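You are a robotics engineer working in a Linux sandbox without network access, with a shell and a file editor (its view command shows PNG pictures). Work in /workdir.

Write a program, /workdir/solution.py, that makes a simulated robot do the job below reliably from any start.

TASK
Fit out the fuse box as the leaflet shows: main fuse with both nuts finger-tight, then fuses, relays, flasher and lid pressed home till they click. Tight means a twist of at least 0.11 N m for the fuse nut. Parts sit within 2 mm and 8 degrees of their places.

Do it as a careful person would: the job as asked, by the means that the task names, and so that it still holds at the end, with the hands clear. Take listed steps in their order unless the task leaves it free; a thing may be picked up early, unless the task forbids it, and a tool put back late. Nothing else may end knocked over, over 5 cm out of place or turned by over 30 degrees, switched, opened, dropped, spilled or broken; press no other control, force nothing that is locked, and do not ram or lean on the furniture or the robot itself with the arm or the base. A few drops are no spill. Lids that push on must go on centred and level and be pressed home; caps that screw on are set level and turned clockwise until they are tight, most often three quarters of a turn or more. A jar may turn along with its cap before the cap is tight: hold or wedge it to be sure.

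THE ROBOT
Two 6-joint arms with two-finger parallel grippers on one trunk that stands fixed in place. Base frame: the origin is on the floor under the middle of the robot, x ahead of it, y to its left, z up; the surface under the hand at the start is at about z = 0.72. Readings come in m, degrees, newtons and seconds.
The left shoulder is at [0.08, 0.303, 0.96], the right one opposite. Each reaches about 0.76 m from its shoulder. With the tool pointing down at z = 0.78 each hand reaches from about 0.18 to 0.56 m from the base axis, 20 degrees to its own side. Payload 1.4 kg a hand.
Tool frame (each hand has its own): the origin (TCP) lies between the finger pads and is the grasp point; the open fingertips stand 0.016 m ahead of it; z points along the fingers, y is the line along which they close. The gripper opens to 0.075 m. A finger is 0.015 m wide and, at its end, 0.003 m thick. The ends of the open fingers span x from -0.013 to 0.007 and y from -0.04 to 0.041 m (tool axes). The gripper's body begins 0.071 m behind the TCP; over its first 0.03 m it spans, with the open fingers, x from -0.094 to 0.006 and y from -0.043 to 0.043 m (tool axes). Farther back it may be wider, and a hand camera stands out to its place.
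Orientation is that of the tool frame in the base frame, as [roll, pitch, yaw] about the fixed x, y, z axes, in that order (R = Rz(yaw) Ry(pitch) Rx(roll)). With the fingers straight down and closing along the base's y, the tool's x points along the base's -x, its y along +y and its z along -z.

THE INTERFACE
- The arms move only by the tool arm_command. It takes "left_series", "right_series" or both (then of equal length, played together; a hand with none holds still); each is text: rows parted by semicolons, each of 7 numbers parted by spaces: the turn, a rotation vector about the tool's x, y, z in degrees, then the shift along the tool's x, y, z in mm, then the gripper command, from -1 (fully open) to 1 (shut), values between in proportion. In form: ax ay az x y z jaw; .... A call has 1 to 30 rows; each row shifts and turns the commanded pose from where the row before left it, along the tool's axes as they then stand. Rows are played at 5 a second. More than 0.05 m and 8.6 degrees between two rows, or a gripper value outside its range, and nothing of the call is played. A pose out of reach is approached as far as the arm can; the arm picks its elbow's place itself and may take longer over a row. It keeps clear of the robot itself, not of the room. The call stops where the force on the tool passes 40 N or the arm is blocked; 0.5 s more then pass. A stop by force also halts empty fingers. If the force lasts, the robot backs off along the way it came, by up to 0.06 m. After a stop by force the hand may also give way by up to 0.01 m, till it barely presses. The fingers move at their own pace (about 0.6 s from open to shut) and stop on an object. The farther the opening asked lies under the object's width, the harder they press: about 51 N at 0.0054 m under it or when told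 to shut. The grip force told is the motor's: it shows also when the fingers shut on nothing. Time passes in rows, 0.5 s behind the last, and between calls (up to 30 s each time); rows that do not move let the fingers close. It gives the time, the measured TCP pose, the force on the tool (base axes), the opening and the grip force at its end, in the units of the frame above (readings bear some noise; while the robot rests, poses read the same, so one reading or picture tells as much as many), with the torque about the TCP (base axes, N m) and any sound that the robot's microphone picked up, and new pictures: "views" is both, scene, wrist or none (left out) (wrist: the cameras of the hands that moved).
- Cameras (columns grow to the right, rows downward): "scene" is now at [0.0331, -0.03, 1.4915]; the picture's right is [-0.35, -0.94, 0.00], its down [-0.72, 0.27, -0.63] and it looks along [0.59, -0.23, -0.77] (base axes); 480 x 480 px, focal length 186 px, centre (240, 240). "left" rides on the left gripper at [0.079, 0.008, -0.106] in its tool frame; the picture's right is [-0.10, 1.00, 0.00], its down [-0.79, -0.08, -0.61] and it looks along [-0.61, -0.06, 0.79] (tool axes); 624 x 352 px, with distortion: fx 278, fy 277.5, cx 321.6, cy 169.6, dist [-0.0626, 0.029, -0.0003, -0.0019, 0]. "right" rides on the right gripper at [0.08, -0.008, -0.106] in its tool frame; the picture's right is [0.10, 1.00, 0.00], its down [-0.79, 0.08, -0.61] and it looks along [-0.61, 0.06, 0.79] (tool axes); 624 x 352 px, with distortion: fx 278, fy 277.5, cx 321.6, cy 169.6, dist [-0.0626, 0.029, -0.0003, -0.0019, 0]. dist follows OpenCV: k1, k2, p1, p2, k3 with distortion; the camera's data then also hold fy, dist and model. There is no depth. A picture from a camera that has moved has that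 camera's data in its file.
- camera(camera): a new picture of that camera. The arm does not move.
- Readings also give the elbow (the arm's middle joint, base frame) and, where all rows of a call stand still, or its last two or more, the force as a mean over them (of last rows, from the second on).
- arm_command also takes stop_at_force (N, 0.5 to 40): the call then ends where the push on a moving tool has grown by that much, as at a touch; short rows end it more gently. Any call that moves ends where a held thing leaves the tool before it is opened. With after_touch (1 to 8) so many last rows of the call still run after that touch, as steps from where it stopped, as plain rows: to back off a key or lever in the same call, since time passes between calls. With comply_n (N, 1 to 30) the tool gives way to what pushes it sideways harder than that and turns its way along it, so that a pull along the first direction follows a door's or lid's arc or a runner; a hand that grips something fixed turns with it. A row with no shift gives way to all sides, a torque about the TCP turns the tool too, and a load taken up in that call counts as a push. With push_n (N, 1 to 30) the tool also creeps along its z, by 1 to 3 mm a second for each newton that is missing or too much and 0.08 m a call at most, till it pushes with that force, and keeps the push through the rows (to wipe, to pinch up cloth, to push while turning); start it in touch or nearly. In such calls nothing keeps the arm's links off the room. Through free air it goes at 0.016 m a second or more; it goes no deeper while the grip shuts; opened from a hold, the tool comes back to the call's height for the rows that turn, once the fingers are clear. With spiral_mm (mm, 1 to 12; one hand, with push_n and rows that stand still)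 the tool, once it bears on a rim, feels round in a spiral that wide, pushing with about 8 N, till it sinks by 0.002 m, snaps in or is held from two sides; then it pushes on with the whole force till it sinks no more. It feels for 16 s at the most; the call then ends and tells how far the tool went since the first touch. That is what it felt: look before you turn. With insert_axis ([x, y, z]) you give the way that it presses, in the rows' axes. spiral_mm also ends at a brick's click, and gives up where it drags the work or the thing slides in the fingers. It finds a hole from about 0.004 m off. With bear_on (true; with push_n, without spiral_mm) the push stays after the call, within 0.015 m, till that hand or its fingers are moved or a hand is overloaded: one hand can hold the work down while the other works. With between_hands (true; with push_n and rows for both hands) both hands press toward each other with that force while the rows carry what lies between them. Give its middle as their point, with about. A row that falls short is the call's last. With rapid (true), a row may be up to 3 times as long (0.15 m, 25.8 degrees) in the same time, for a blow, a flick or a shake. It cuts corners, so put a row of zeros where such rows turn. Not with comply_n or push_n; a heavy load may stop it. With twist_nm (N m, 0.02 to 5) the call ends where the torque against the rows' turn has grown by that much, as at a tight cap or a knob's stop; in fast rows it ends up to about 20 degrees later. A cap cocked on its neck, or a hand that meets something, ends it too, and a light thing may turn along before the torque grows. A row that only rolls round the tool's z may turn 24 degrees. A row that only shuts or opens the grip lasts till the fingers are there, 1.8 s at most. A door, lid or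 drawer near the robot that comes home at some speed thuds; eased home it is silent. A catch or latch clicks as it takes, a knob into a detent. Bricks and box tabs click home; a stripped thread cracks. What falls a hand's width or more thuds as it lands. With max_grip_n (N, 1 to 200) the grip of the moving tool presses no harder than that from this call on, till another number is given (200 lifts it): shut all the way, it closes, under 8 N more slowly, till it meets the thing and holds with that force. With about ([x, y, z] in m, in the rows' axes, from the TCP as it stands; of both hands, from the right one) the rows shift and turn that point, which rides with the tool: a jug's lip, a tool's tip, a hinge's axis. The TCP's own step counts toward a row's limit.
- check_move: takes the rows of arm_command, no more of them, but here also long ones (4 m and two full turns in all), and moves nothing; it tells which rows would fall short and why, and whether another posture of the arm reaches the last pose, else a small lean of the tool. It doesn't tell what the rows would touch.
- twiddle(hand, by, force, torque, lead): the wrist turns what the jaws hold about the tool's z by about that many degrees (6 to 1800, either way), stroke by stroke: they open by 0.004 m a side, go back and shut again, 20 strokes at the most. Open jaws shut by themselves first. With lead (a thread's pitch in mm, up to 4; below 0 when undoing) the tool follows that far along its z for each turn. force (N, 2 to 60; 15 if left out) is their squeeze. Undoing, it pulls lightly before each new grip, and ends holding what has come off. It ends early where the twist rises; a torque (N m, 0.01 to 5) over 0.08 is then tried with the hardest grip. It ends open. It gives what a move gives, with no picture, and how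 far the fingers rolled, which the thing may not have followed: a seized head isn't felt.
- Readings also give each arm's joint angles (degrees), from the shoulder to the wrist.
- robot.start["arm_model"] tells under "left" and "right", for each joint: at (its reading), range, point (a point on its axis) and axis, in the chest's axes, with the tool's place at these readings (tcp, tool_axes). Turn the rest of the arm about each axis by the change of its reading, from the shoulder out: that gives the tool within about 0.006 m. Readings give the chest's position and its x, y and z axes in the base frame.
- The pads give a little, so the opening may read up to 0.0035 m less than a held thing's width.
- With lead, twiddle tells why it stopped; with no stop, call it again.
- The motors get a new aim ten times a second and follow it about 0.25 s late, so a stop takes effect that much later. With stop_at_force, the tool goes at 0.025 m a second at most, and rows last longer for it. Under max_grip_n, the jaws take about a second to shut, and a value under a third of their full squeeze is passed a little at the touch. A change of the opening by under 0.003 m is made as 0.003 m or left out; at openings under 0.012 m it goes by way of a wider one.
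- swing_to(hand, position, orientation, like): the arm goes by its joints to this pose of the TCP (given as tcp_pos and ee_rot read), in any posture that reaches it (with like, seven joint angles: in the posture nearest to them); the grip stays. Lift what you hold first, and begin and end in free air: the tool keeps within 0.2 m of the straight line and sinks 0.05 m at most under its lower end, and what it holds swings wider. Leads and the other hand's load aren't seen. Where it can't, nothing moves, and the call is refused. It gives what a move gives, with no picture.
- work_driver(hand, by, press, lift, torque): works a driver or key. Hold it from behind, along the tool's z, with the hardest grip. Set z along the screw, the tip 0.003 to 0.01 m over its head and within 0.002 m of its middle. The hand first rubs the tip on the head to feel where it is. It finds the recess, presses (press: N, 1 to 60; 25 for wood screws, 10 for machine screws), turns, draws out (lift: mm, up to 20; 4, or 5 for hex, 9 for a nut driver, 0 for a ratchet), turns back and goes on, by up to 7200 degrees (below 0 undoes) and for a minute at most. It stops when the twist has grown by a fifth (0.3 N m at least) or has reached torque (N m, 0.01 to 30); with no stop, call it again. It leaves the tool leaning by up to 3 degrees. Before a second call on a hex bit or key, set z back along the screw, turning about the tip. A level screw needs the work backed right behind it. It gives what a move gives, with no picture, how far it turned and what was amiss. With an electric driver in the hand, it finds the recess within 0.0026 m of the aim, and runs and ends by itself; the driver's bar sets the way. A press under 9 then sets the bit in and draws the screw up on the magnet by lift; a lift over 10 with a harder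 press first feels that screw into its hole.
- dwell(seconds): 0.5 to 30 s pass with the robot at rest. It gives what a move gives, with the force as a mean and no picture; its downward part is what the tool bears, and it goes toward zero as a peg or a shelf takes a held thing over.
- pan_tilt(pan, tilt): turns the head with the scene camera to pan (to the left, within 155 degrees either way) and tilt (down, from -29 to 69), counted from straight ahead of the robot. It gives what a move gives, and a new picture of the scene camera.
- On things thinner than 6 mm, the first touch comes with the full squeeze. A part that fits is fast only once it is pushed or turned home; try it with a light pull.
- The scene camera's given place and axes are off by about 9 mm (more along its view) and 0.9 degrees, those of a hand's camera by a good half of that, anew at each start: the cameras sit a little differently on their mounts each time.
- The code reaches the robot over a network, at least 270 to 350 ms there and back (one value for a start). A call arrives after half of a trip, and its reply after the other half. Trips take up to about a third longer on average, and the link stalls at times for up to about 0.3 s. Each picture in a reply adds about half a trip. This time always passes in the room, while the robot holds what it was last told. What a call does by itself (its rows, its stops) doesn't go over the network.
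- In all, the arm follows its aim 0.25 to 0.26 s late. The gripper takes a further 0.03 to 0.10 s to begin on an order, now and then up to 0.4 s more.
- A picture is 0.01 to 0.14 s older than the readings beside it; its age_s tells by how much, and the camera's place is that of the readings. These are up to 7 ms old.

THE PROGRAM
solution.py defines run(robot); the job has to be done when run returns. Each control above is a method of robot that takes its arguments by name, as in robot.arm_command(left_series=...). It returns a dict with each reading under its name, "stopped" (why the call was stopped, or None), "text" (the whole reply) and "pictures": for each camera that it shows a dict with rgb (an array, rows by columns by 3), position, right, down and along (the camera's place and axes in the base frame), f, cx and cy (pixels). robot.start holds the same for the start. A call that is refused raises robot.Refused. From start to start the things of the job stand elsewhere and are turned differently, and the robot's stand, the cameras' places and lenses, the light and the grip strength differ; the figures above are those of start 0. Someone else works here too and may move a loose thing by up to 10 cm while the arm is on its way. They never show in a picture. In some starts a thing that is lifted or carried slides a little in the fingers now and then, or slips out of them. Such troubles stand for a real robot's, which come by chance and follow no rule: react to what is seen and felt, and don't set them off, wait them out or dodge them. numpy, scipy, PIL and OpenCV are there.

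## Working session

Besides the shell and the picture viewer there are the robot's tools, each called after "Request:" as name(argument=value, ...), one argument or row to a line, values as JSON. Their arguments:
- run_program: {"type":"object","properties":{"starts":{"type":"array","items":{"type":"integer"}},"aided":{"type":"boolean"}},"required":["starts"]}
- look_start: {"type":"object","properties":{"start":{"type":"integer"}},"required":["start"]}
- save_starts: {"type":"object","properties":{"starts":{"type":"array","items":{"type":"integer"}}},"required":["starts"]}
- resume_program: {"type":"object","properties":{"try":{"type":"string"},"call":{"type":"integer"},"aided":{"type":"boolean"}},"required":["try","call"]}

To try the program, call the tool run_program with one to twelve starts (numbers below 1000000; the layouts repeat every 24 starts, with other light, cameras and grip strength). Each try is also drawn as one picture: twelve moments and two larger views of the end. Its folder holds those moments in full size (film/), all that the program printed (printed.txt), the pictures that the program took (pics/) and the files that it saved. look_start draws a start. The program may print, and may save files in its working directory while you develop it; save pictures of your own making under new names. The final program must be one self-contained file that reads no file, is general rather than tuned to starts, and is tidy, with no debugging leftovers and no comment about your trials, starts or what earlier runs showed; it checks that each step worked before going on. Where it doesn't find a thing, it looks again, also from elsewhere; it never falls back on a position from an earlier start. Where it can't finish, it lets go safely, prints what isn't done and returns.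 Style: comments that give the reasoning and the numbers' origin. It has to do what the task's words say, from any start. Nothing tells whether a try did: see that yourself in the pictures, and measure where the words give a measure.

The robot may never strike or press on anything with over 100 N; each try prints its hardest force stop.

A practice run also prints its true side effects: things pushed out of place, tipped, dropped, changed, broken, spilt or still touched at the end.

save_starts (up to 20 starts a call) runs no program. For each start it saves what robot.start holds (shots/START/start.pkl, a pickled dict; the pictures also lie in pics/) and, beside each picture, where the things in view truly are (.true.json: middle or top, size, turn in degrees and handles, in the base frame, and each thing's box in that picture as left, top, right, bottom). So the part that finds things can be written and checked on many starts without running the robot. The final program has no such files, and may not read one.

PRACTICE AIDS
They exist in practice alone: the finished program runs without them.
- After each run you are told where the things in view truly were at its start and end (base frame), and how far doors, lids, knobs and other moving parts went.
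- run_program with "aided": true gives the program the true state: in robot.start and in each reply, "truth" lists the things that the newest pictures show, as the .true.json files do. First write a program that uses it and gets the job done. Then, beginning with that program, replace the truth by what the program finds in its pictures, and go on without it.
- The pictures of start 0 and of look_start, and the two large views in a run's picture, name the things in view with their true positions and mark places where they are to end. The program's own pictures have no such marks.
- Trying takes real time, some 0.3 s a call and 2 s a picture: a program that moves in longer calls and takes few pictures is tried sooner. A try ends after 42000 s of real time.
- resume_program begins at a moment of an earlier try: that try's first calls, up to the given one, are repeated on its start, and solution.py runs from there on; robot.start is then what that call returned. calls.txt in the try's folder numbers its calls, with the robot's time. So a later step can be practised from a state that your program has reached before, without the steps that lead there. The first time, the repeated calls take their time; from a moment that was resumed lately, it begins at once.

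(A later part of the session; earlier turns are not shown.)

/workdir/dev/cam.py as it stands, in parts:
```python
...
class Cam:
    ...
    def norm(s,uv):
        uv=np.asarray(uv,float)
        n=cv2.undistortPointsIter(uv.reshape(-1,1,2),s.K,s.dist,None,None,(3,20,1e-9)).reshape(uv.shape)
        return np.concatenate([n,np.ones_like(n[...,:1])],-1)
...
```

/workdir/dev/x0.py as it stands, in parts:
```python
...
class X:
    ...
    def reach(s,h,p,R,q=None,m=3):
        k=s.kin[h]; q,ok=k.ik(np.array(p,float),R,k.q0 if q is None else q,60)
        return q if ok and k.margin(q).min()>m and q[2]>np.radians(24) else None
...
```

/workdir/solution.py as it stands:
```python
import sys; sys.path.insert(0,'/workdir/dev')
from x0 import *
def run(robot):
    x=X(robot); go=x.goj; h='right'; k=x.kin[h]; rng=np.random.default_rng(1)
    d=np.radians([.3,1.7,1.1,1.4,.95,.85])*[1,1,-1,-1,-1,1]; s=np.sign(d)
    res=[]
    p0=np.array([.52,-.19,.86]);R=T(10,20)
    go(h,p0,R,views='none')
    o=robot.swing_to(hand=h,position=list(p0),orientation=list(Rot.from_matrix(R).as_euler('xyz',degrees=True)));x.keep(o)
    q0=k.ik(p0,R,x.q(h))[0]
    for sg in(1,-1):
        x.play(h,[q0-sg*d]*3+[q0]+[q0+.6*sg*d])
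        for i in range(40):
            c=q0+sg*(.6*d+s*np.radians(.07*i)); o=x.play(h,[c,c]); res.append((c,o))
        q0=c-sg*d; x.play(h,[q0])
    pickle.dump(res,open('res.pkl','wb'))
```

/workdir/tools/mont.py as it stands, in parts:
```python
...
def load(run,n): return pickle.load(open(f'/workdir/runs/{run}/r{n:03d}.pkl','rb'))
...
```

View /workdir/pics/a.png

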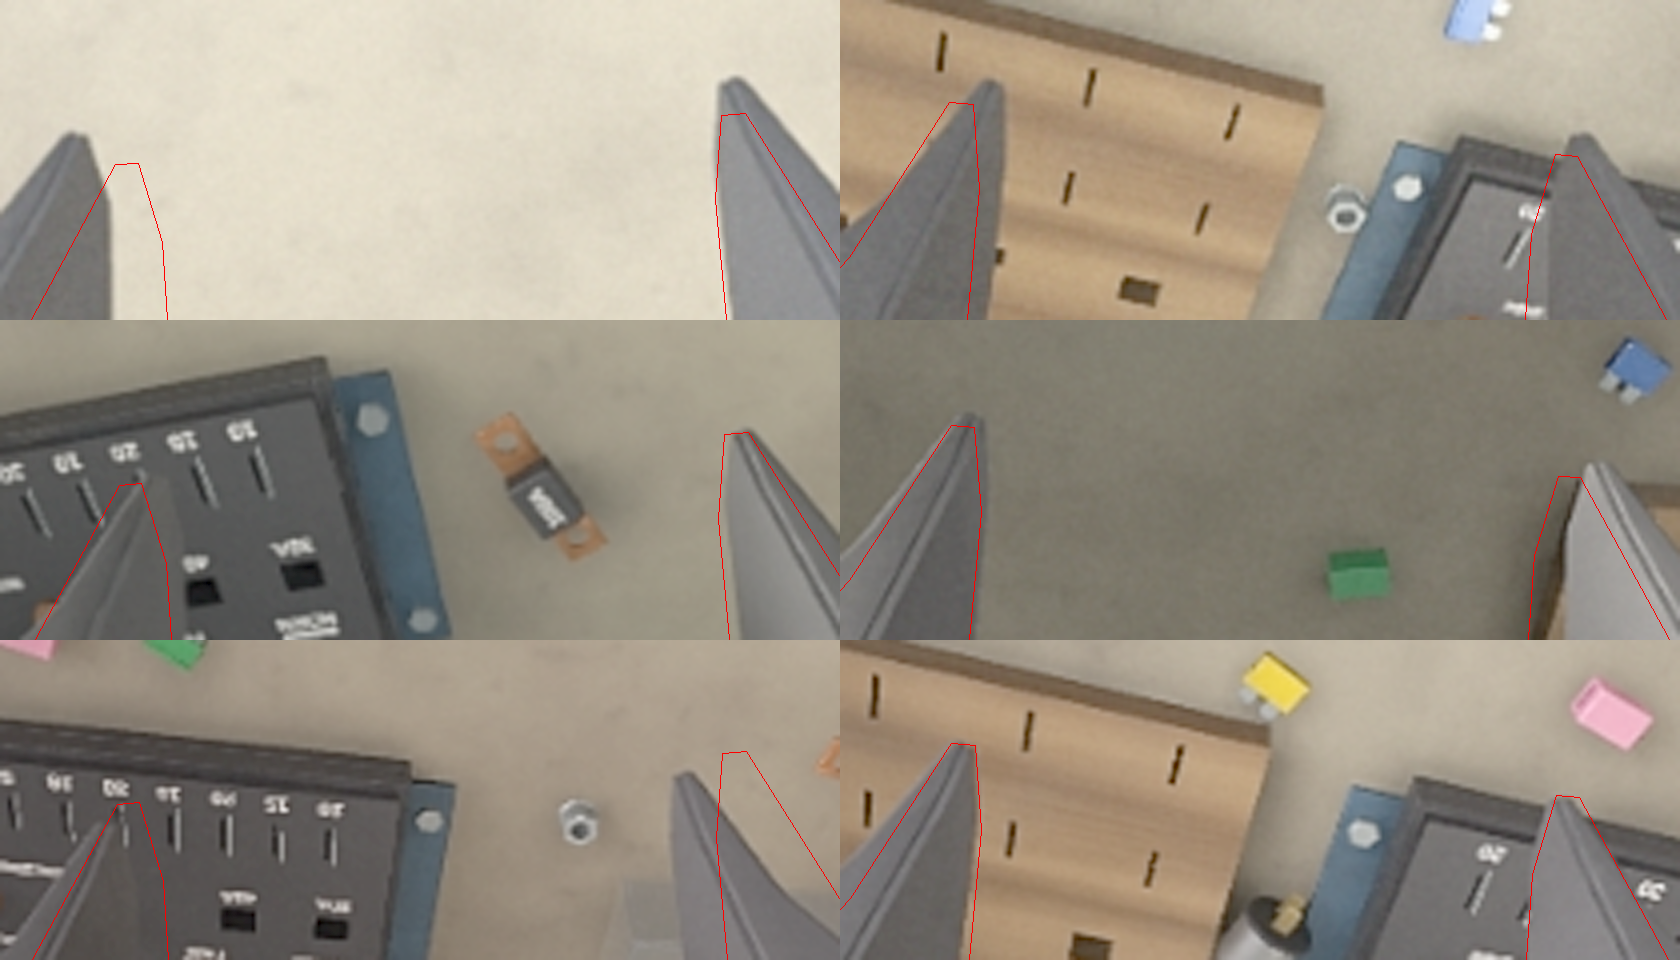

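```bash
cd /workdir; mkdir -p src; cat > src/s1_geom.py <<'E'
import itertools

import cv2
import numpy as np
from scipy.optimize import least_squares
from scipy.spatial.transform import Rotation

cv2.setNumThreads(1)
MM = 0.001
DEG = np.pi / 180
UP = np.array([0.0, 0.0, 1.0])


class Trouble(Exception):
    """A step did not work out; the caller looks again and tries anew."""


# ---------------------------------------------------------------- geometry
# A pose is a 4 x 4 matrix.  Lengths are in metres, angles in radians.

def unit(v):
    return np.asarray(v, float) / np.linalg.norm(v)


def rot(v):
    """Rotation matrix of a rotation vector."""
    return cv2.Rodrigues(np.asarray(v, float))[0]


def rotvec(R):
    return Rotation.from_matrix(R).as_rotvec()


def pose(p=(0, 0, 0), R=None):
    T = np.eye(4)
    T[:3, 3] = p
    if R is not None:
        T[:3, :3] = R
    return T


def shift(x=0.0, y=0.0, z=0.0):
    return pose((x, y, z))


def turn(x=0.0, y=0.0, z=0.0):
    return pose(R=rot((x, y, z)))


def inv(T):
    return pose(-T[:3, :3].T @ T[:3, 3], T[:3, :3].T)


def apply(T, points):
    return np.asarray(points, float) @ T[:3, :3].T + T[:3, 3]


def nudge(T, d):
    """T shifted by d[:3] and turned by d[3:], both along its own axes."""
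    return T @ pose(d[:3], rot(d[3:]))


def between(A, B):
    """The six numbers that nudge A into B."""
    D = inv(A) @ B
    return np.r_[D[:3, 3], rotvec(D[:3, :3])]


def blend(A, B, s):
    return nudge(A, s * between(A, B))


def wrap(angle, period=2 * np.pi):
    return (angle + period / 2) % period - period / 2


def heading(v):
    return np.arctan2(v[1], v[0])


def tool_pose(p, yaw=0.0, lean=0.0, roll=0.0, side=0.0):
    """Fingers down, facing `yaw`, leaning forward by `lean`; the camera is then behind them."""
    return pose(p) @ turn(z=yaw) @ turn(y=-lean) @ turn(x=side) @ turn(y=np.pi) @ turn(z=roll)


def grid(xs, ys, z=0.0):
    X, Y = np.meshgrid(xs, ys, indexing="ij")
    return np.stack([X, Y, np.full_like(X, z)], -1)


# ---------------------------------------------------------------- pictures

class View:
    """One picture and the pose of its camera (x right, y down, z along the view)."""

    def __init__(self, picture):
        self.rgb = np.ascontiguousarray(picture["rgb"])
        axes = np.array([picture["right"], picture["down"], picture["along"]], float).T
        self.T = pose(picture["position"], Rotation.from_matrix(axes).as_matrix())
        self.K = np.array([[picture["f"], 0, picture["cx"]],
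                           [0, picture.get("fy", picture["f"]), picture["cy"]], [0, 0, 1.0]])
        self.dist = np.array(picture.get("dist", np.zeros(5)), float)
        self.free = np.ones(self.rgb.shape[:2], np.uint8)    # 0 where a gripper hides the scene

    @property
    def centre(self):
        return self.T[:3, 3]

    def pixels(self, P):
        """Pixels of points that are given in the camera's axes."""
        z = np.maximum(P[..., 2], 1e-4)
        x, y = P[..., 0] / z, P[..., 1] / z
        k1, k2, p1, p2, k3 = self.dist
        r = np.minimum(x * x + y * y, 4.0)
        g = 1 + r * (k1 + r * (k2 + r * k3))
        u = x * g + 2 * p1 * x * y + p2 * (r + 2 * x * x)
        v = y * g + p1 * (r + 2 * y * y) + 2 * p2 * x * y
        return np.stack([self.K[0, 0] * u + self.K[0, 2], self.K[1, 1] * v + self.K[1, 2]], -1)

    def project(self, P):
        return self.pixels((np.asarray(P, float) - self.centre) @ self.T[:3, :3])

    def rays(self, uv):
        uv = np.asarray(uv, float)
        n = cv2.undistortPointsIter(uv.reshape(-1, 1, 2), self.K, self.dist, None, None, (3, 20, 1e-9))
        n = n.reshape(uv.shape)
        return np.concatenate([n, np.ones_like(n[..., :1])], -1) @ self.T[:3, :3].T

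    def on_level(self, uv, z):
        d = self.rays(uv)
        return self.centre + d * ((z - self.centre[2]) / d[..., 2])[..., None]

    def sample(self, uv, image=None):
        """Interpolated values at a two-dimensional array of pixels; 0 outside the picture."""
        uv = np.clip(uv, -1e4, 1e4).astype(np.float32)
        return cv2.remap(self.rgb if image is None else image, uv[..., 0], uv[..., 1], cv2.INTER_LINEAR)

    def hide(self, points, margin):
        """Marks the outline of a convex body as hidden."""
        hull = cv2.convexHull(np.clip(self.project(points), -3e3, 3e3).astype(np.int32))
        cv2.fillConvexPoly(self.free, hull, 0)
        cv2.polylines(self.free, [hull], True, 0, max(1, 2 * margin))
E
cat > src/s2_arm.py <<'E'


# ---------------------------------------------------------------- the arms

JOINTS = [0, 1, 3, 4, 5, 6]        # the third of the seven readings is a dummy
FULL_OPENING = 0.075
TIP = 16 * MM                      # the fingertips, ahead of the TCP
# Joint stiffness (N m / rad), from force readings against the joints' lag when pressing on the bench.
STIFFNESS = np.array([80.0, 80.0, 80.0, 10.0, 10.0, 10.0])
# Lag at which a joint breaks loose from its friction: first guesses, refined as the arm moves.
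FRICTION = np.array([0.3, 1.6, 1.1, 1.35, 0.9, 0.8]) * DEG
STRETCHED = 22 * DEG               # the controller straightens the elbow to about 18 degrees


def finger_solids(opening):
    """The two fingers as four convex bodies in the tool frame.

    A finger, measured with the other hand's camera, is a wedge: 13 x 3 mm at the tip, its edge
    away from the camera sloping back at 47 degrees, 7 mm thick 30 mm up and 22 mm at its root.
    """
    tip = [(6, 0, 16), (-7, 0, 16), (6, 3, 16), (-7, 3, 16)]
    waist = [(4.5, 0, -14), (-40, 0, -14), (4.5, 7, -14), (-40, 7, -14)]
    root = [(2, 0, -66), (-94, 0, -55), (2, 22, -66), (-94, 22, -55)]
    return [(np.array(a + b) * MM + [0, opening / 2, 0]) * [1, side, 1]
            for side in (1, -1) for a, b in ((tip, waist), (waist, root))]


def cuboid(low, high):
    return np.array(list(itertools.product(*zip(low, high))), float)


GRIPPER_BODY = cuboid((-0.094, -0.05, -0.10), (0.006, 0.05, -0.062))


class Hand:
    """One arm with its gripper and camera.

    Joint values `q` are always motor readings.  `tool(q)` is where the tool truly is: it adds the
    joint errors found by `calibrate`.  The command is tracked as joint values too, since friction
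    and stiffness belong to the joints.
    """

    def __init__(self, robot, side):
        self.robot, self.side = robot, side
        start, model = robot.start, robot.start["arm_model"][side]
        chest = np.array(start["chest position"], float)
        self.q_start = np.array(model["at"])[JOINTS] * DEG
        self.limits = np.array(model["range"])[JOINTS] * DEG
        self.points = np.array(model["point"])[JOINTS] + chest
        self.axes = np.array([unit(model["axis"][j]) for j in JOINTS])
        axes = Rotation.from_matrix(np.array(model["tool_axes"]).T).as_matrix()
        self.tool_start = pose(model["tcp"] + chest, axes)
        self.shoulder = self.points[0]
        self.offsets = np.zeros(6)
        self.droop = np.zeros(6)
        self.edge = {1: FRICTION.copy(), -1: FRICTION.copy()}
        self.jaw = -1.0
        self.sounds = []
        self.read(start)
        self.command = self.q.copy()
        self.eye = inv(self.forward(self.q)) @ View(start["pictures"][side]).T
        self.finger_margin = 16     # pixels; the camera's mount is some 5 mm off until calibrated

    # -- kinematics

    def chain(self, q):
        """Tool pose by the arm's model, and its Jacobian (joints by rows; shift, then turn)."""
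        R, t, points, axes = np.eye(3), np.zeros(3), [], []
        for point, axis, angle in zip(self.points, self.axes, q - self.q_start):
            points.append(R @ point + t)
            axes.append(R @ axis)
            Q = rot(axis * angle)
            t, R = t + R @ (point - Q @ point), R @ Q
        T = pose(t, R) @ self.tool_start
        axes = np.array(axes)
        return T, np.hstack([np.cross(axes, T[:3, 3] - np.array(points)), axes])

    def forward(self, q):
        return self.chain(q)[0]

    def true_joints(self, q):
        return q + self.offsets

    def tool(self, q=None):
        return self.forward(self.true_joints(self.q if q is None else q))

    def solve(self, T, seed=None, margin=4 * DEG):
        """Readings at which the tool is truly at T, or None if that is out of reach."""
        q = np.array(self.rough_solution(T) if seed is None else seed, float)
        weights = np.array([1, 1, 1, 0.2, 0.2, 0.2])
        for _ in range(25):
            now, J = self.chain(self.true_joints(q))
            error = weights * np.r_[T[:3, 3] - now[:3, 3], rotvec(T[:3, :3] @ now[:3, :3].T)]
            if np.linalg.norm(error) < 2e-5:
                return q if self.slack(q) > margin else None
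            J = J * weights
            step = np.linalg.solve(J @ J.T + 1e-6 * np.eye(6), J @ error)
            q += step * min(1.0, 0.4 / np.abs(step).max())
            if q[2] < 10 * DEG:
                break
        return None

    def rough_solution(self, T):
        """A start for `solve`: the start posture, swung and rolled toward T."""
        q = self.q_start.copy()
        wrist = apply(T, (-0.044, 0, -0.166)) - self.shoulder
        swing = heading(wrist) - heading(apply(self.tool_start, (-0.044, 0, -0.166)) - self.shoulder)
        q[0] += swing * self.axes[0, 2]
        now, J = self.chain(q)
        q[5] += np.clip(rotvec(T[:3, :3] @ now[:3, :3].T) @ J[5, 3:], -3, 3)
        return q

    def slack(self, q):
        """Distance to the nearest joint limit."""
        return min((q - self.limits[:, 0]).min(), (self.limits[:, 1] - q).min(), q[2] - STRETCHED + 4 * DEG)

    # -- readings

    def read(self, reply):
        """Takes the state from a reply.  The joints come in tenths of a degree, and the tool's
        position in tenths of a millimetre; together they give the joints more finely."""
        name = self.side + "_"
        q = np.array(reply[name + "joint angles"], float)[JOINTS] * DEG
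        R = Rotation.from_euler("xyz", reply[name + "ee_rot"], degrees=True).as_matrix()
        self.reading = pose(reply[name + "tcp_pos"], R)
        T, J = self.chain(q)
        weights = np.array([6e3] * 3 + [2e3] * 9)
        error = np.r_[self.reading[:3, 3] - T[:3, 3], rotvec(R @ T[:3, :3].T), np.zeros(6)]
        self.q = q + np.linalg.lstsq(np.vstack([J.T, np.eye(6)]) * weights[:, None], error * weights, rcond=None)[0]
        self.opening = reply[name + "opening"]
        self.grip_force = reply[name + "gripper_force"]
        self.force = np.array(reply.get(name + "mean force", reply[name + "contact_force"]), float)
        self.moment = np.array(reply[name + "moment"], float)
        self.reply = reply

    def view(self, picture=None):
        """A picture of this hand's camera (a new one if none is given) with its true pose."""
        view = View(picture or self.robot.camera(camera=self.side)["pictures"][self.side])
        view.q, view.opening, view.tool, view.hand = self.q.copy(), self.opening, self.tool(), self
        view.T = view.tool @ self.eye
        for solid in finger_solids(self.opening) + [GRIPPER_BODY]:
            view.hide(apply(view.tool, solid), self.finger_margin)
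        keep_view(view)  #DBG
        return view

    # -- moving

    def rows(self, commands):
        """Rows for arm_command that pass through the given joint commands."""
        rows, last = [], self.command
        for q in commands:
            step = between(self.forward(last), self.forward(q))
            parts = int(max(np.linalg.norm(step[:3]) / 0.045, np.linalg.norm(step[3:]) / (7.8 * DEG))) + 1
            for k in range(parts):
                d = between(*(self.forward(last + (q - last) * (k + i) / parts) for i in (0, 1)))
                rows.append(" ".join("%.4f" % v for v in (*d[3:] / DEG, *d[:3] / MM, self.jaw)))
            last = q
        return rows

    def send(self, rows, **options):
        reply = self.robot.arm_command(**{self.side + "_series": ";".join(rows)}, **options)
        self.take(reply)
        return reply

    def take(self, reply):
        self.read(reply)
        self.sounds += [line for line in reply["text"].splitlines() if "sound" in line.lower()]
        trace(self, reply)  #DBG

    def play(self, commands, **options):
        """Commands the joints as given.  Returns whether all of it was played."""
        rows = self.rows(commands)
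        for first in range(0, len(rows), 30):
            reply = self.send(rows[first:first + 30], **options)
            if reply["stopped"] or "out of reach" in reply["text"]:
                self.rebase()
                return False
        self.command = np.array(commands[-1])
        return True

    def rebase(self):
        """After a stop or a built-in routine the command is unknown: sets it to where the arm is."""
        angles = Rotation.from_matrix(self.reading[:3, :3]).as_euler("xyz", degrees=True)
        self.command = self.q.copy()
        try:
            self.take(self.robot.swing_to(hand=self.side, position=self.reading[:3, 3].tolist(),
                                          orientation=angles.tolist(), like=self.reply[self.side + "_joint angles"]))
        except self.robot.Refused:
            log("rebase refused")  #DBG
            pass

    def lead(self, direction):
        return np.where(direction > 0, self.edge[1], -self.edge[-1]) * np.abs(direction)

    def follow(self, path, share=0.95, hold=2, learn=True):
        """Moves the joints along `path`.  A joint only turns while its command leads it by its
        friction lag, so that lead is added on the way and taken off at the end."""
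        start, at, direction, commands = self.q.copy(), self.q.copy(), np.zeros(6), []
        for q in path:
            moving = np.abs(q - at) > 0.04 * DEG
            direction = np.where(moving, np.sign(q - at), direction)
            if not commands and len(path) > 1:
                commands.append(start + 0.8 * self.lead(direction))
            at = np.where(moving, q, at)
            commands.append(at + share * self.lead(direction))
        peak = commands[-1]
        if not self.play(commands + [peak] * hold + [at]):
            raise Trouble("the %s arm was stopped: %s" % (self.side, self.reply["stopped"]))
        for j in np.flatnonzero(direction) if learn else ():
            way = int(direction[j])
            lag, edge = way * (peak[j] - self.q[j]), self.edge[way]
            if abs(self.q[j] - start[j]) > 0.06 * DEG:
                edge[j] += 0.7 * (np.clip(lag, 0.4 * FRICTION[j], 1.8 * FRICTION[j] + 0.2 * DEG) - edge[j])
            else:       # it stuck
                edge[j] = min(max(edge[j], 0.5 * (edge[j] + lag)) + 0.05 * DEG, 1.8 * FRICTION[j] + 0.2 * DEG)

    def line(self, T, step=15 * MM, start=None, margin=2.5 * DEG):
        """Joint path that takes the tool straight to T, or None."""
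        q = self.q if start is None else start
        A, path = self.tool(q), []
        d = between(A, T)
        count = int(max(np.linalg.norm(d[:3]) / step, np.linalg.norm(d[3:]) / (5 * DEG))) + 1
        for k in range(1, count + 1):
            q = self.solve(nudge(A, d * k / count), q, margin if k == count else 0.0)
            if q is None:
                return None
            path.append(q)
        return path

    def arc(self, q_goal, start=None):
        """Joint path that turns all joints evenly, in steps of a row or less."""
        q = self.q if start is None else start
        count = int(np.abs(q_goal - q).max() / (4 * DEG)) + 1
        return [q + (q_goal - q) * k / count for k in range(1, count + 1)]

    def go(self, T, step=15 * MM, **options):
        path = self.line(T, step)
        if path is None:
            raise Trouble("out of the %s arm's reach" % self.side)
        self.follow(path, **options)

    def settle(self, T, point=(0, 0, TIP), within=0.5 * MM, angle=0.7 * DEG, scale=(1, 1, 1), tries=8):
        """Brings `point` of the tool onto its place in T; returns the distance left.

        The wrist joints stick and then jump by up to 0.9 degrees, while the three large joints
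        creep by tenths.  So the wrist is left alone once it is within `angle`, and the large
        joints make up for it.  `scale` weighs the error along the base's axes.
        """
        goal, target = self.solve(T, self.q, 2.5 * DEG), apply(T, point)
        if goal is None:
            raise Trouble("out of the %s arm's reach" % self.side)
        for attempt in range(tries + 1):
            left = np.linalg.norm((apply(self.tool(), point) - target) * scale)
            loose = np.abs(goal - self.q)[3:] > angle * np.array([1, 0.7, 0.7]) * (1 + 0.15 * attempt)
            if (left < within * (1 + 0.1 * attempt) and not loose.any()) or attempt == tries:
                return left
            q = np.r_[goal[:3], np.where(loose, goal[3:], self.q[3:])]
            for _ in range(3):
                now, J = self.chain(self.true_joints(q))
                lever = apply(now, point) - now[:3, 3]
                J = J[:3, :3] + np.cross(J[:3, 3:], lever)
                q[:3] += np.linalg.solve(J @ J.T + 1e-4 * np.eye(3), J @ (target - apply(now, point)))
            effect = np.linalg.norm(J * scale, axis=1) * np.abs(q - self.q)[:3]
            q[:3] = np.where(effect > 0.45 * within, q[:3], self.q[:3])
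            self.follow([q], share=1.0)

    def set_opening(self, opening):
        """Opens or closes the fingers to a width, with the arm at rest."""
        self.jaw = float(np.clip(1 - 2 * opening / FULL_OPENING, -1, 1))
        self.play([self.command] * 3)
E
cat > src/s3_box.py <<'E'


# ---------------------------------------------------------------- the fuse box
# Box frame: origin in the middle of the top, x to the back (the blade fuses are in front), y to the
# left.  All figures were measured on a mosaic of hand-camera pictures of the top.

BOX_HALF = np.array([67.5, 95.0]) * MM
BOX_HEIGHT = 30 * MM
# The white print: centre of brightness x, y, middle x, y, size x, y and amount of white (mm, mm2).
MARKS = np.array(
    [(23.97, 70.16, 23.5, 70.1, 10.8, 22.0, 105), (24.43, 23.09, 23.5, 23.1, 10.8, 21.2, 95),
     (24.17, -23.89, 23.5, -23.9, 10.8, 22.0, 107), (23.71, -70.47, 23.7, -69.7, 5.0, 27.3, 63),
     (-12.36, 74.46, -12.3, 74.3, 6.4, 14.2, 38), (-12.40, 36.23, -12.3, 36.3, 6.4, 14.4, 38),
     (-16.34, -42.46, -16.3, -42.8, 5.8, 36.3, 106)]
    + [(x, y, -60.3, 70 - 20 * k, 6.6, 4.8 if white < 20 else 9.2, white) for k, (x, y, white) in enumerate(
        [(-60.48, 69.84, 27), (-60.44, 49.80, 27), (-60.36, 29.97, 29), (-60.43, 9.79, 27),
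         (-60.29, -10.05, 30), (-60.37, -30.19, 29), (-60.21, -49.81, 17), (-60.32, -69.87, 30)])])
MARK_POINTS = np.c_[MARKS[:, :2] * MM, np.zeros(len(MARKS))]
STUDS = np.array([(0.5, -18.0, 0.0), (0.5, -68.0, 0.0)]) * MM
STUD_TOP = 19 * MM


def sketch_box(xs, ys):
    """The box's top as a grey picture over a grid of the box frame."""
    P = grid(xs, ys)[..., :2]
    image = np.where((np.abs(P) < BOX_HALF).all(-1), 0.0, 0.35)
    for _, _, x, y, dx, dy, white in MARKS:
        image[(np.abs(P / MM - (x, y)) < (dx / 2, dy / 2)).all(-1)] = white / (dx * dy)
    return image.astype(np.float32)


def best_matches(image, draw, yaws, count=1, valid=None):
    """Correlates `image` with the templates draw(yaw); returns (score, yaw, row, column) peaks."""
    scores = []
    for yaw in yaws:
        template = draw(yaw)
        pad = [(n // 2, n // 2) for n in template.shape[:2]] + [(0, 0)] * (image.ndim - 2)
        scores.append(cv2.matchTemplate(np.pad(image, pad), template, cv2.TM_CCORR) / np.linalg.norm(template))
    scores, peaks = np.array(scores), []
    for _ in range(count):
        k, row, column = np.unravel_index(scores.argmax(), scores.shape)
        peaks.append((scores[k, row, column], yaws[k], row, column))
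        scores[:, max(0, row - 20):row + 20, max(0, column - 20):column + 20] = -np.inf
    return peaks


def box_candidates(view, bench):
    """Likely box poses in a head picture: a dark slab with the brown parts block on its right."""
    cell = 4 * MM
    xs, ys = np.arange(0.2, 0.9, cell), np.arange(-0.7, 0.7, cell)
    uv = view.project(grid(xs, ys, bench + 0.02))
    logs = np.log(view.sample(uv).astype(np.float32) + 8)
    planes = np.dstack([logs.mean(2), 2 * (logs[..., 0] - logs[..., 2])])
    planes -= np.median(planes[40:110, 90:260], axis=(0, 1))
    planes = np.clip(planes, -0.8, 0.8) * view.sample(uv, view.free)[..., None]

    def draw(yaw):
        P = np.abs(apply(turn(z=-yaw), grid(*[np.arange(-90, 91) * cell] * 2))[..., None, :2] - [(0, 0), (0, -0.257)])
        box, block = ((P[..., k, :] < half).all(-1) for k, half in enumerate((BOX_HALF, (0.084, 0.104))))
        around = (P[..., 0, :] < BOX_HALF + 0.04).all(-1) & ~box
        return (box[..., None] * [-1, -0.7] + around[..., None] * [0.6, 0.4] + block[..., None] * [0, 0.6]).astype(np.float32)

    peaks = best_matches(planes.astype(np.float32), draw, np.arange(-60, 61, 4) * DEG, 3)
    return [shift(xs[row], ys[column], bench + BOX_HEIGHT) @ turn(z=yaw) for _, yaw, row, column in peaks]


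def whiteness(view):
    if not hasattr(view, "white"):
        view.white = view.rgb.min(2).astype(np.float32)
    return view.white


def search_marks(view, box):
    """The box's pose as this view has it, searched up to 70 mm and 14 degrees around `box`."""
    cell = 1.5 * MM
    xs, ys = np.arange(-100, 101) * cell, np.arange(-120, 121) * cell
    best = None
    for rise in (-0.015, 0.0, 0.015):
        uv = view.project(apply(box, grid(xs, ys, rise)))
        grey, free = view.sample(uv, whiteness(view)), view.sample(uv, view.free)
        ground = cv2.morphologyEx(cv2.GaussianBlur(grey, (0, 0), 0.7), cv2.MORPH_OPEN, np.ones((11, 11)))
        dark = ground < np.percentile(grey[60:140, 70:170], 30) * 1.5 + 5
        marks = cv2.GaussianBlur(np.clip((grey - ground) / (ground + 30), 0, 1.5) * dark * free, (0, 0), 1.5)
        top = cv2.GaussianBlur(sketch_box(xs[50:-50], ys[50:-50]) * (np.abs(grid(xs[50:-50], ys[50:-50])[..., :2]) < BOX_HALF).all(-1),
                               (0, 0), 1.5)
        top -= cv2.GaussianBlur(top, (0, 0), 6)
        middle = (top.shape[1] // 2, top.shape[0] // 2)
        peak = best_matches(marks, lambda yaw: cv2.warpAffine(top, cv2.getRotationMatrix2D(middle, yaw / DEG, 1), top.shape[::-1]),
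                            np.arange(-14, 15, 2) * DEG)[0]
        if best is None or peak[0] > best[0]:
            best = peak[0], box @ shift(xs[peak[2]], ys[peak[3]], rise) @ turn(z=peak[1])
    return best[1]


def measure_marks(view, box, free, margin):
    """Centres of brightness of the marks that lie in plain sight: their numbers and pixels.

    Blur does not move such a centre.  A mark that is partly covered shows too little or too much
    white, compared with the others, and is left out.
    """
    found = []
    for k, (_, _, x, y, dx, dy, white) in enumerate(MARKS):
        xs, ys = (c + np.arange(-n, n + 1) * 0.4 for c, n in ((x, int((dx / 2 + margin) / 0.4)), (y, int((dy / 2 + margin) / 0.4))))
        P = grid(xs * MM, ys * MM)
        uv = view.project(apply(box, P))
        if view.sample(uv, free).min() < 1:
            continue
        grey = view.sample(uv, whiteness(view))
        ground = np.percentile(np.r_[grey[0], grey[-1], grey[:, 0], grey[:, -1]], 40)
        weight = np.clip(grey - ground - 0.08 * (grey.max() - ground), 0, None)
        if grey.max() > 1.25 * ground + 8:
            centre = (P * weight[..., None]).sum((0, 1)) / weight.sum()
            found.append((k, weight.sum() / white, *view.project(apply(box, centre))))
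    found = np.array(found).reshape(-1, 4)
    if len(found):
        found = found[np.abs(np.log(found[:, 1] / np.median(found[:, 1]))) < 0.45]
    return found[:, 0].astype(int), found[:, 2:]


def sight_box(view, box, covers=(), loose=False):
    """The box's pose as this view has it, starting from `box`; None if too few marks fit.

    `covers` are convex bodies in the box frame that may hide marks.  With `loose` the start is
    taken to be rough in all six degrees of freedom; otherwise height and tilt are trusted more.
    """
    prior = np.array([20, 20, 20, 100, 100, 100] if loose else [4, 4, 1.0, 5, 5, 15]) * MM
    d = np.zeros(6)
    for margin in (4.0, 3.5, 3.0, 2.8, 2.8) if loose else (3.3, 2.8, 2.8):
        seen, mask = nudge(box, d), view.free
        view.free = mask.copy()
        studs = [stud + cuboid((-4 * MM, -4 * MM, 0), (4 * MM, 4 * MM, STUD_TOP)) for stud in STUDS]
        for solid in studs + list(covers):
            view.hide(apply(seen, solid), 0)
        free, view.free = view.free, mask
        marks, uv = measure_marks(view, seen, free, margin)
        if len(marks) < 4:
            return None
        fit = least_squares(lambda x: np.r_[(view.project(apply(nudge(box, x * prior), MARK_POINTS[marks])) - uv).ravel() / 0.3, x],
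                            d / prior, loss="soft_l1", max_nfev=15)
        d = fit.x * prior
    good = np.linalg.norm(fit.fun[:-6].reshape(-1, 2), axis=1) < 2.5
    view.marks = marks[good], uv[good]
    if good.sum() < max(4, 0.6 * len(marks)) or (loose and good.sum() < 7):
        return None
    return nudge(box, d)
E
cat > src/dbg.py <<'E'
import pickle as _pk, os as _os, time as _time, sys as _sys  #DBG
np.set_printoptions(precision=2, suppress=True, linewidth=220)  #DBG
_D = dict(n=0, calls=0, f=None, t=None, t0=_time.time(), on=_os.path.exists('.link'), sim=0)  #DBG
def log(*a):  #DBG
    if not _D['on']: return print(*a) if _os.environ.get('V') else None  #DBG
    if _D['f'] is None: _D['f'] = open('log.txt', 'w')  #DBG
    print('[%d %d %.0f]' % (_D['calls'], _D['n'], _D['sim']), *a, file=_D['f'], flush=True)  #DBG
def trace(h, r):  #DBG
    if not _D['on']: return  #DBG
    if _D['t'] is None: _D['t'] = open('trace.txt', 'w')  #DBG
    _D['calls'] += 1; _D['sim'] = r['time']; _D['truth'] = r.get('truth')  #DBG
    extra = [l for l in r['text'].splitlines() if not l.startswith(('left_', 'right_', 'time', 'chest', 'head')) and 'joints allow' not in l]  #DBG
    print(_D['calls'], r['time'], '%.0f/%.0f' % (_time.time() - _D['t0'], _time.process_time()), _sys._getframe(2).f_code.co_name, h.side[0], 'tip', apply(h.tool(), (0, 0, TIP)) / MM, 'q', h.q / DEG, 'F', h.force, 'M', h.moment, 'op', h.opening, h.grip_force, r['stopped'] or '', *extra, file=_D['t'], flush=True)  #DBG
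def keep_view(v):  #DBG
    if not _D['on']: return  #DBG
    _D['n'] += 1; v.n = _D['n']; d = dict(v.__dict__); d['side'] = d.pop('hand').side if 'hand' in d else 'scene'  #DBG
    d['rgb'] = cv2.imencode('.png', v.rgb)[1]; d['free'] = cv2.imencode('.png', v.free)[1]; d['truth'] = _D.get('truth')  #DBG
    _os.makedirs('v', exist_ok=True); _pk.dump(d, open('v/%04d.pkl' % _D['n'], 'wb'))  #DBG
def load_view(run, n):  #DBG
    v = View.__new__(View); v.__dict__ = _pk.load(open('%s/v/%04d.pkl' % (run, n), 'rb'))  #DBG
    v.rgb = cv2.imdecode(v.rgb, -1); v.free = cv2.imdecode(v.free, -1); return v  #DBG
E
cat > tools/build <<'E'
#!/bin/bash
# tools/build [extra.py]  -> solution.py (debug);  tools/build final -> stripped
cd /workdir
if [ "$1" = final ]; then cat $(ls src/s[0-9]*.py | sort) | grep -v '#DBG$' > solution.py
else cat $(ls src/s[0-9]*.py | sort) src/dbg.py > dev/sol.py; cat dev/sol.py $1 > solution.py; fi
E
chmod +x tools/build; tools/build
cat > tools/t_box.py <<'E'
import sys;sys.path[:0]=['/workdir/dev','/workdir/tools']
from sol import *; from mont import *
class Rb: pass
for s in range(24):
    r=Rb();r.start=st=pickle.load(open(f'shots/{s}/start.pkl','rb'))
    c=box_candidates(View(st['pictures']['scene']),.72);o=[]
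    for h in('left','right'):
        H=Hand(r,h);v=H.view(st['pictures'][h]);b=sight_box(v,search_marks(v,c[0]),loose=True)
        if b is not None:o+=[h[0],len(v.marks[0]),between(c[0],b)/[MM,MM,MM,DEG,DEG,DEG]]
    print(s,c[0][:2,3]/MM,round(heading(c[0][:3,0])/DEG),*o)
E
time python3 tools/t_box.py
```

```text
0 [ 548. -188.] -8
1 [484.  68.] 4 l 7 [ 5.48 21.54 -3.21 -0.69 -0.61  0.8 ]
2 [ 576. -224.] -48
3 [472. -56.] -4 l 7 [  2.81 -21.62  11.32  -4.96  -0.23   0.35] r 8 [25.48 -4.29 -5.85 -0.72 -1.11 -2.32]
4 [ 584. -188.] -56
5 [500.   0.] -12 l 9 [13.05 16.63 -8.1  -1.54  0.71  0.47] r 11 [17.44 30.06 10.34  1.81 -1.46  0.48]
6 [436. 116.] 12 l 7 [20.85 27.24  6.78  0.6  -3.22 -5.18]
7 [460. -64.] -8 l 8 [ 20.    40.93 -18.7    1.7    2.73   0.15] r 13 [-1.07 10.94 -4.09 -1.96  3.02  2.14]
8 [ 512. -148.] -8
9 [ 332. -568.] -52
10 [ 560. -236.] -48
11 [544.  84.] 8 r 9 [ -3.96   0.05 -13.68   0.52   3.54  -3.12]
12 [ 604. -292.] -32
13 [ 496. -172.] -16
14 [492. -96.] -4 l 7 [-1.28 21.95 -9.75  0.02  2.77  0.96] r 11 [ 3.41 12.65 -2.56  0.1   0.21 -1.58]
15 [ 508. -120.] -12 l 8 [-16.87 -12.73 -18.93   1.55   0.21  -2.42]
16 [764. -24.] -24
17 [460. -28.] -12 l 11 [-3.5  24.85 -9.99 -1.1   2.07  2.9 ] r 10 [ -6.64  13.96 -10.76  -1.68   1.14  -0.19]
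18 [656. 272.] -24
19 [512. -56.] -20
20 [ 632. -312.] -60
21 [ 464. -156.] -8
22 [440. -72.] -4 l 10 [12.25 10.02 -1.08  0.17  1.38 -6.13] r 13 [  2.62   9.04 -15.62  -0.94  -0.29  -1.84]
23 [ 800. -412.] -60
real	0m13.989s
user	0m13.910s
sys	0m0.204s
```

```bash
cd /workdir && ls -la . src tools dev runs
```

```text
.:
total 68
drwxr-xr-x  9 agent agent  4096 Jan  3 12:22 .
drwxr-xr-x 22 root  root   4096 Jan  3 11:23 ..
drwxr-xr-x  3 agent agent  4096 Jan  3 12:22 dev
drwxr-xr-x  2 agent agent  4096 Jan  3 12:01 pics
drwxr-xr-x 10 agent agent  4096 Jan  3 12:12 runs
drwxr-xr-x 26 agent agent  4096 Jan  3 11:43 shots
-rw-r--r--  1 agent agent 26897 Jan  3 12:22 solution.py
drwxr-xr-x  2 agent agent  4096 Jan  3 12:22 src
drwxr-xr-x  3 agent agent  4096 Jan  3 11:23 start0
drwxr-xr-x  2 agent agent  4096 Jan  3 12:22 tools

dev:
total 11612
drwxr-xr-x 3 agent agent     4096 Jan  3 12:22 .
drwxr-xr-x 9 agent agent     4096 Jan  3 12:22 ..
drwxr-xr-x 2 agent agent     4096 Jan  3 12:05 __pycache__
-rw-r--r-- 1 agent agent   278493 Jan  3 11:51 ba0.pkl
-rw-r--r-- 1 agent agent    28845 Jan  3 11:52 ba1.pkl
-rw-r--r-- 1 agent agent     3813 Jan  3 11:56 ba2.pkl
-rw-r--r-- 1 agent agent     1312 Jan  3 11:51 cam.py
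-rw-r--r-- 1 agent agent     1693 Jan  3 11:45 kin.py
-rw-r--r-- 1 agent agent 11520128 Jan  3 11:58 mos.npy
-rw-r--r-- 1 agent agent    26897 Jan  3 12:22 sol.py
-rw-r--r-- 1 agent agent     3716 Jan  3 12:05 x0.py

runs:
total 40
drwxr-xr-x 10 agent agent 4096 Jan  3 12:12 .
drwxr-xr-x  9 agent agent 4096 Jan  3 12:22 ..
drwxr-xr-x  3 agent agent 4096 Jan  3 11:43 002_start1
drwxr-xr-x  4 agent agent 4096 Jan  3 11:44 004_start0
drwxr-xr-x  4 agent agent 4096 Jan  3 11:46 005_start0
drwxr-xr-x  4 agent agent 4096 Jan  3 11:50 006_start0
drwxr-xr-x  4 agent agent 4096 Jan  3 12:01 007_start0
drwxr-xr-x  4 agent agent 4096 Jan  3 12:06 008_start0
drwxr-xr-x  4 agent agent 4096 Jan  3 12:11 009_start0
drwxr-xr-x  4 agent agent 4096 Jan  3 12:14 010_start0

src:
total 44
drwxr-xr-x 2 agent agent  4096 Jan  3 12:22 .
drwxr-xr-x 9 agent agent  4096 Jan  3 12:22 ..
-rw-r--r-- 1 agent agent  1767 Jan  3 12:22 dbg.py
-rw-r--r-- 1 agent agent  4428 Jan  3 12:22 s1_geom.py
-rw-r--r-- 1 agent agent 13060 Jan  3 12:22 s2_arm.py
-rw-r--r-- 1 agent agent  7642 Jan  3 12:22 s3_box.py

tools:
total 48
drwxr-xr-x 2 agent agent 4096 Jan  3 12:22 .
drwxr-xr-x 9 agent agent 4096 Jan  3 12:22 ..
-rw-r--r-- 1 agent agent 2337 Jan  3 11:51 ba0.py
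-rw-r--r-- 1 agent agent 2256 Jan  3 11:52 ba1.py
-rw-r--r-- 1 agent agent 2105 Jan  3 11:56 ba2.py
-rw-r--r-- 1 agent agent 1742 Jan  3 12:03 boxes.py
-rwxr-xr-x 1 agent agent  293 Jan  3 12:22 build
-rwxr-xr-x 1 agent agent   67 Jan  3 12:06 last
-rw-r--r-- 1 agent agent 1673 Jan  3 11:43 layouts.py
-rw-r--r-- 1 agent agent  838 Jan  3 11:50 mont.py
-rw-r--r-- 1 agent agent 1452 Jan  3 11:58 mos.py
-rw-r--r-- 1 agent agent  537 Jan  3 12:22 t_box.py
```

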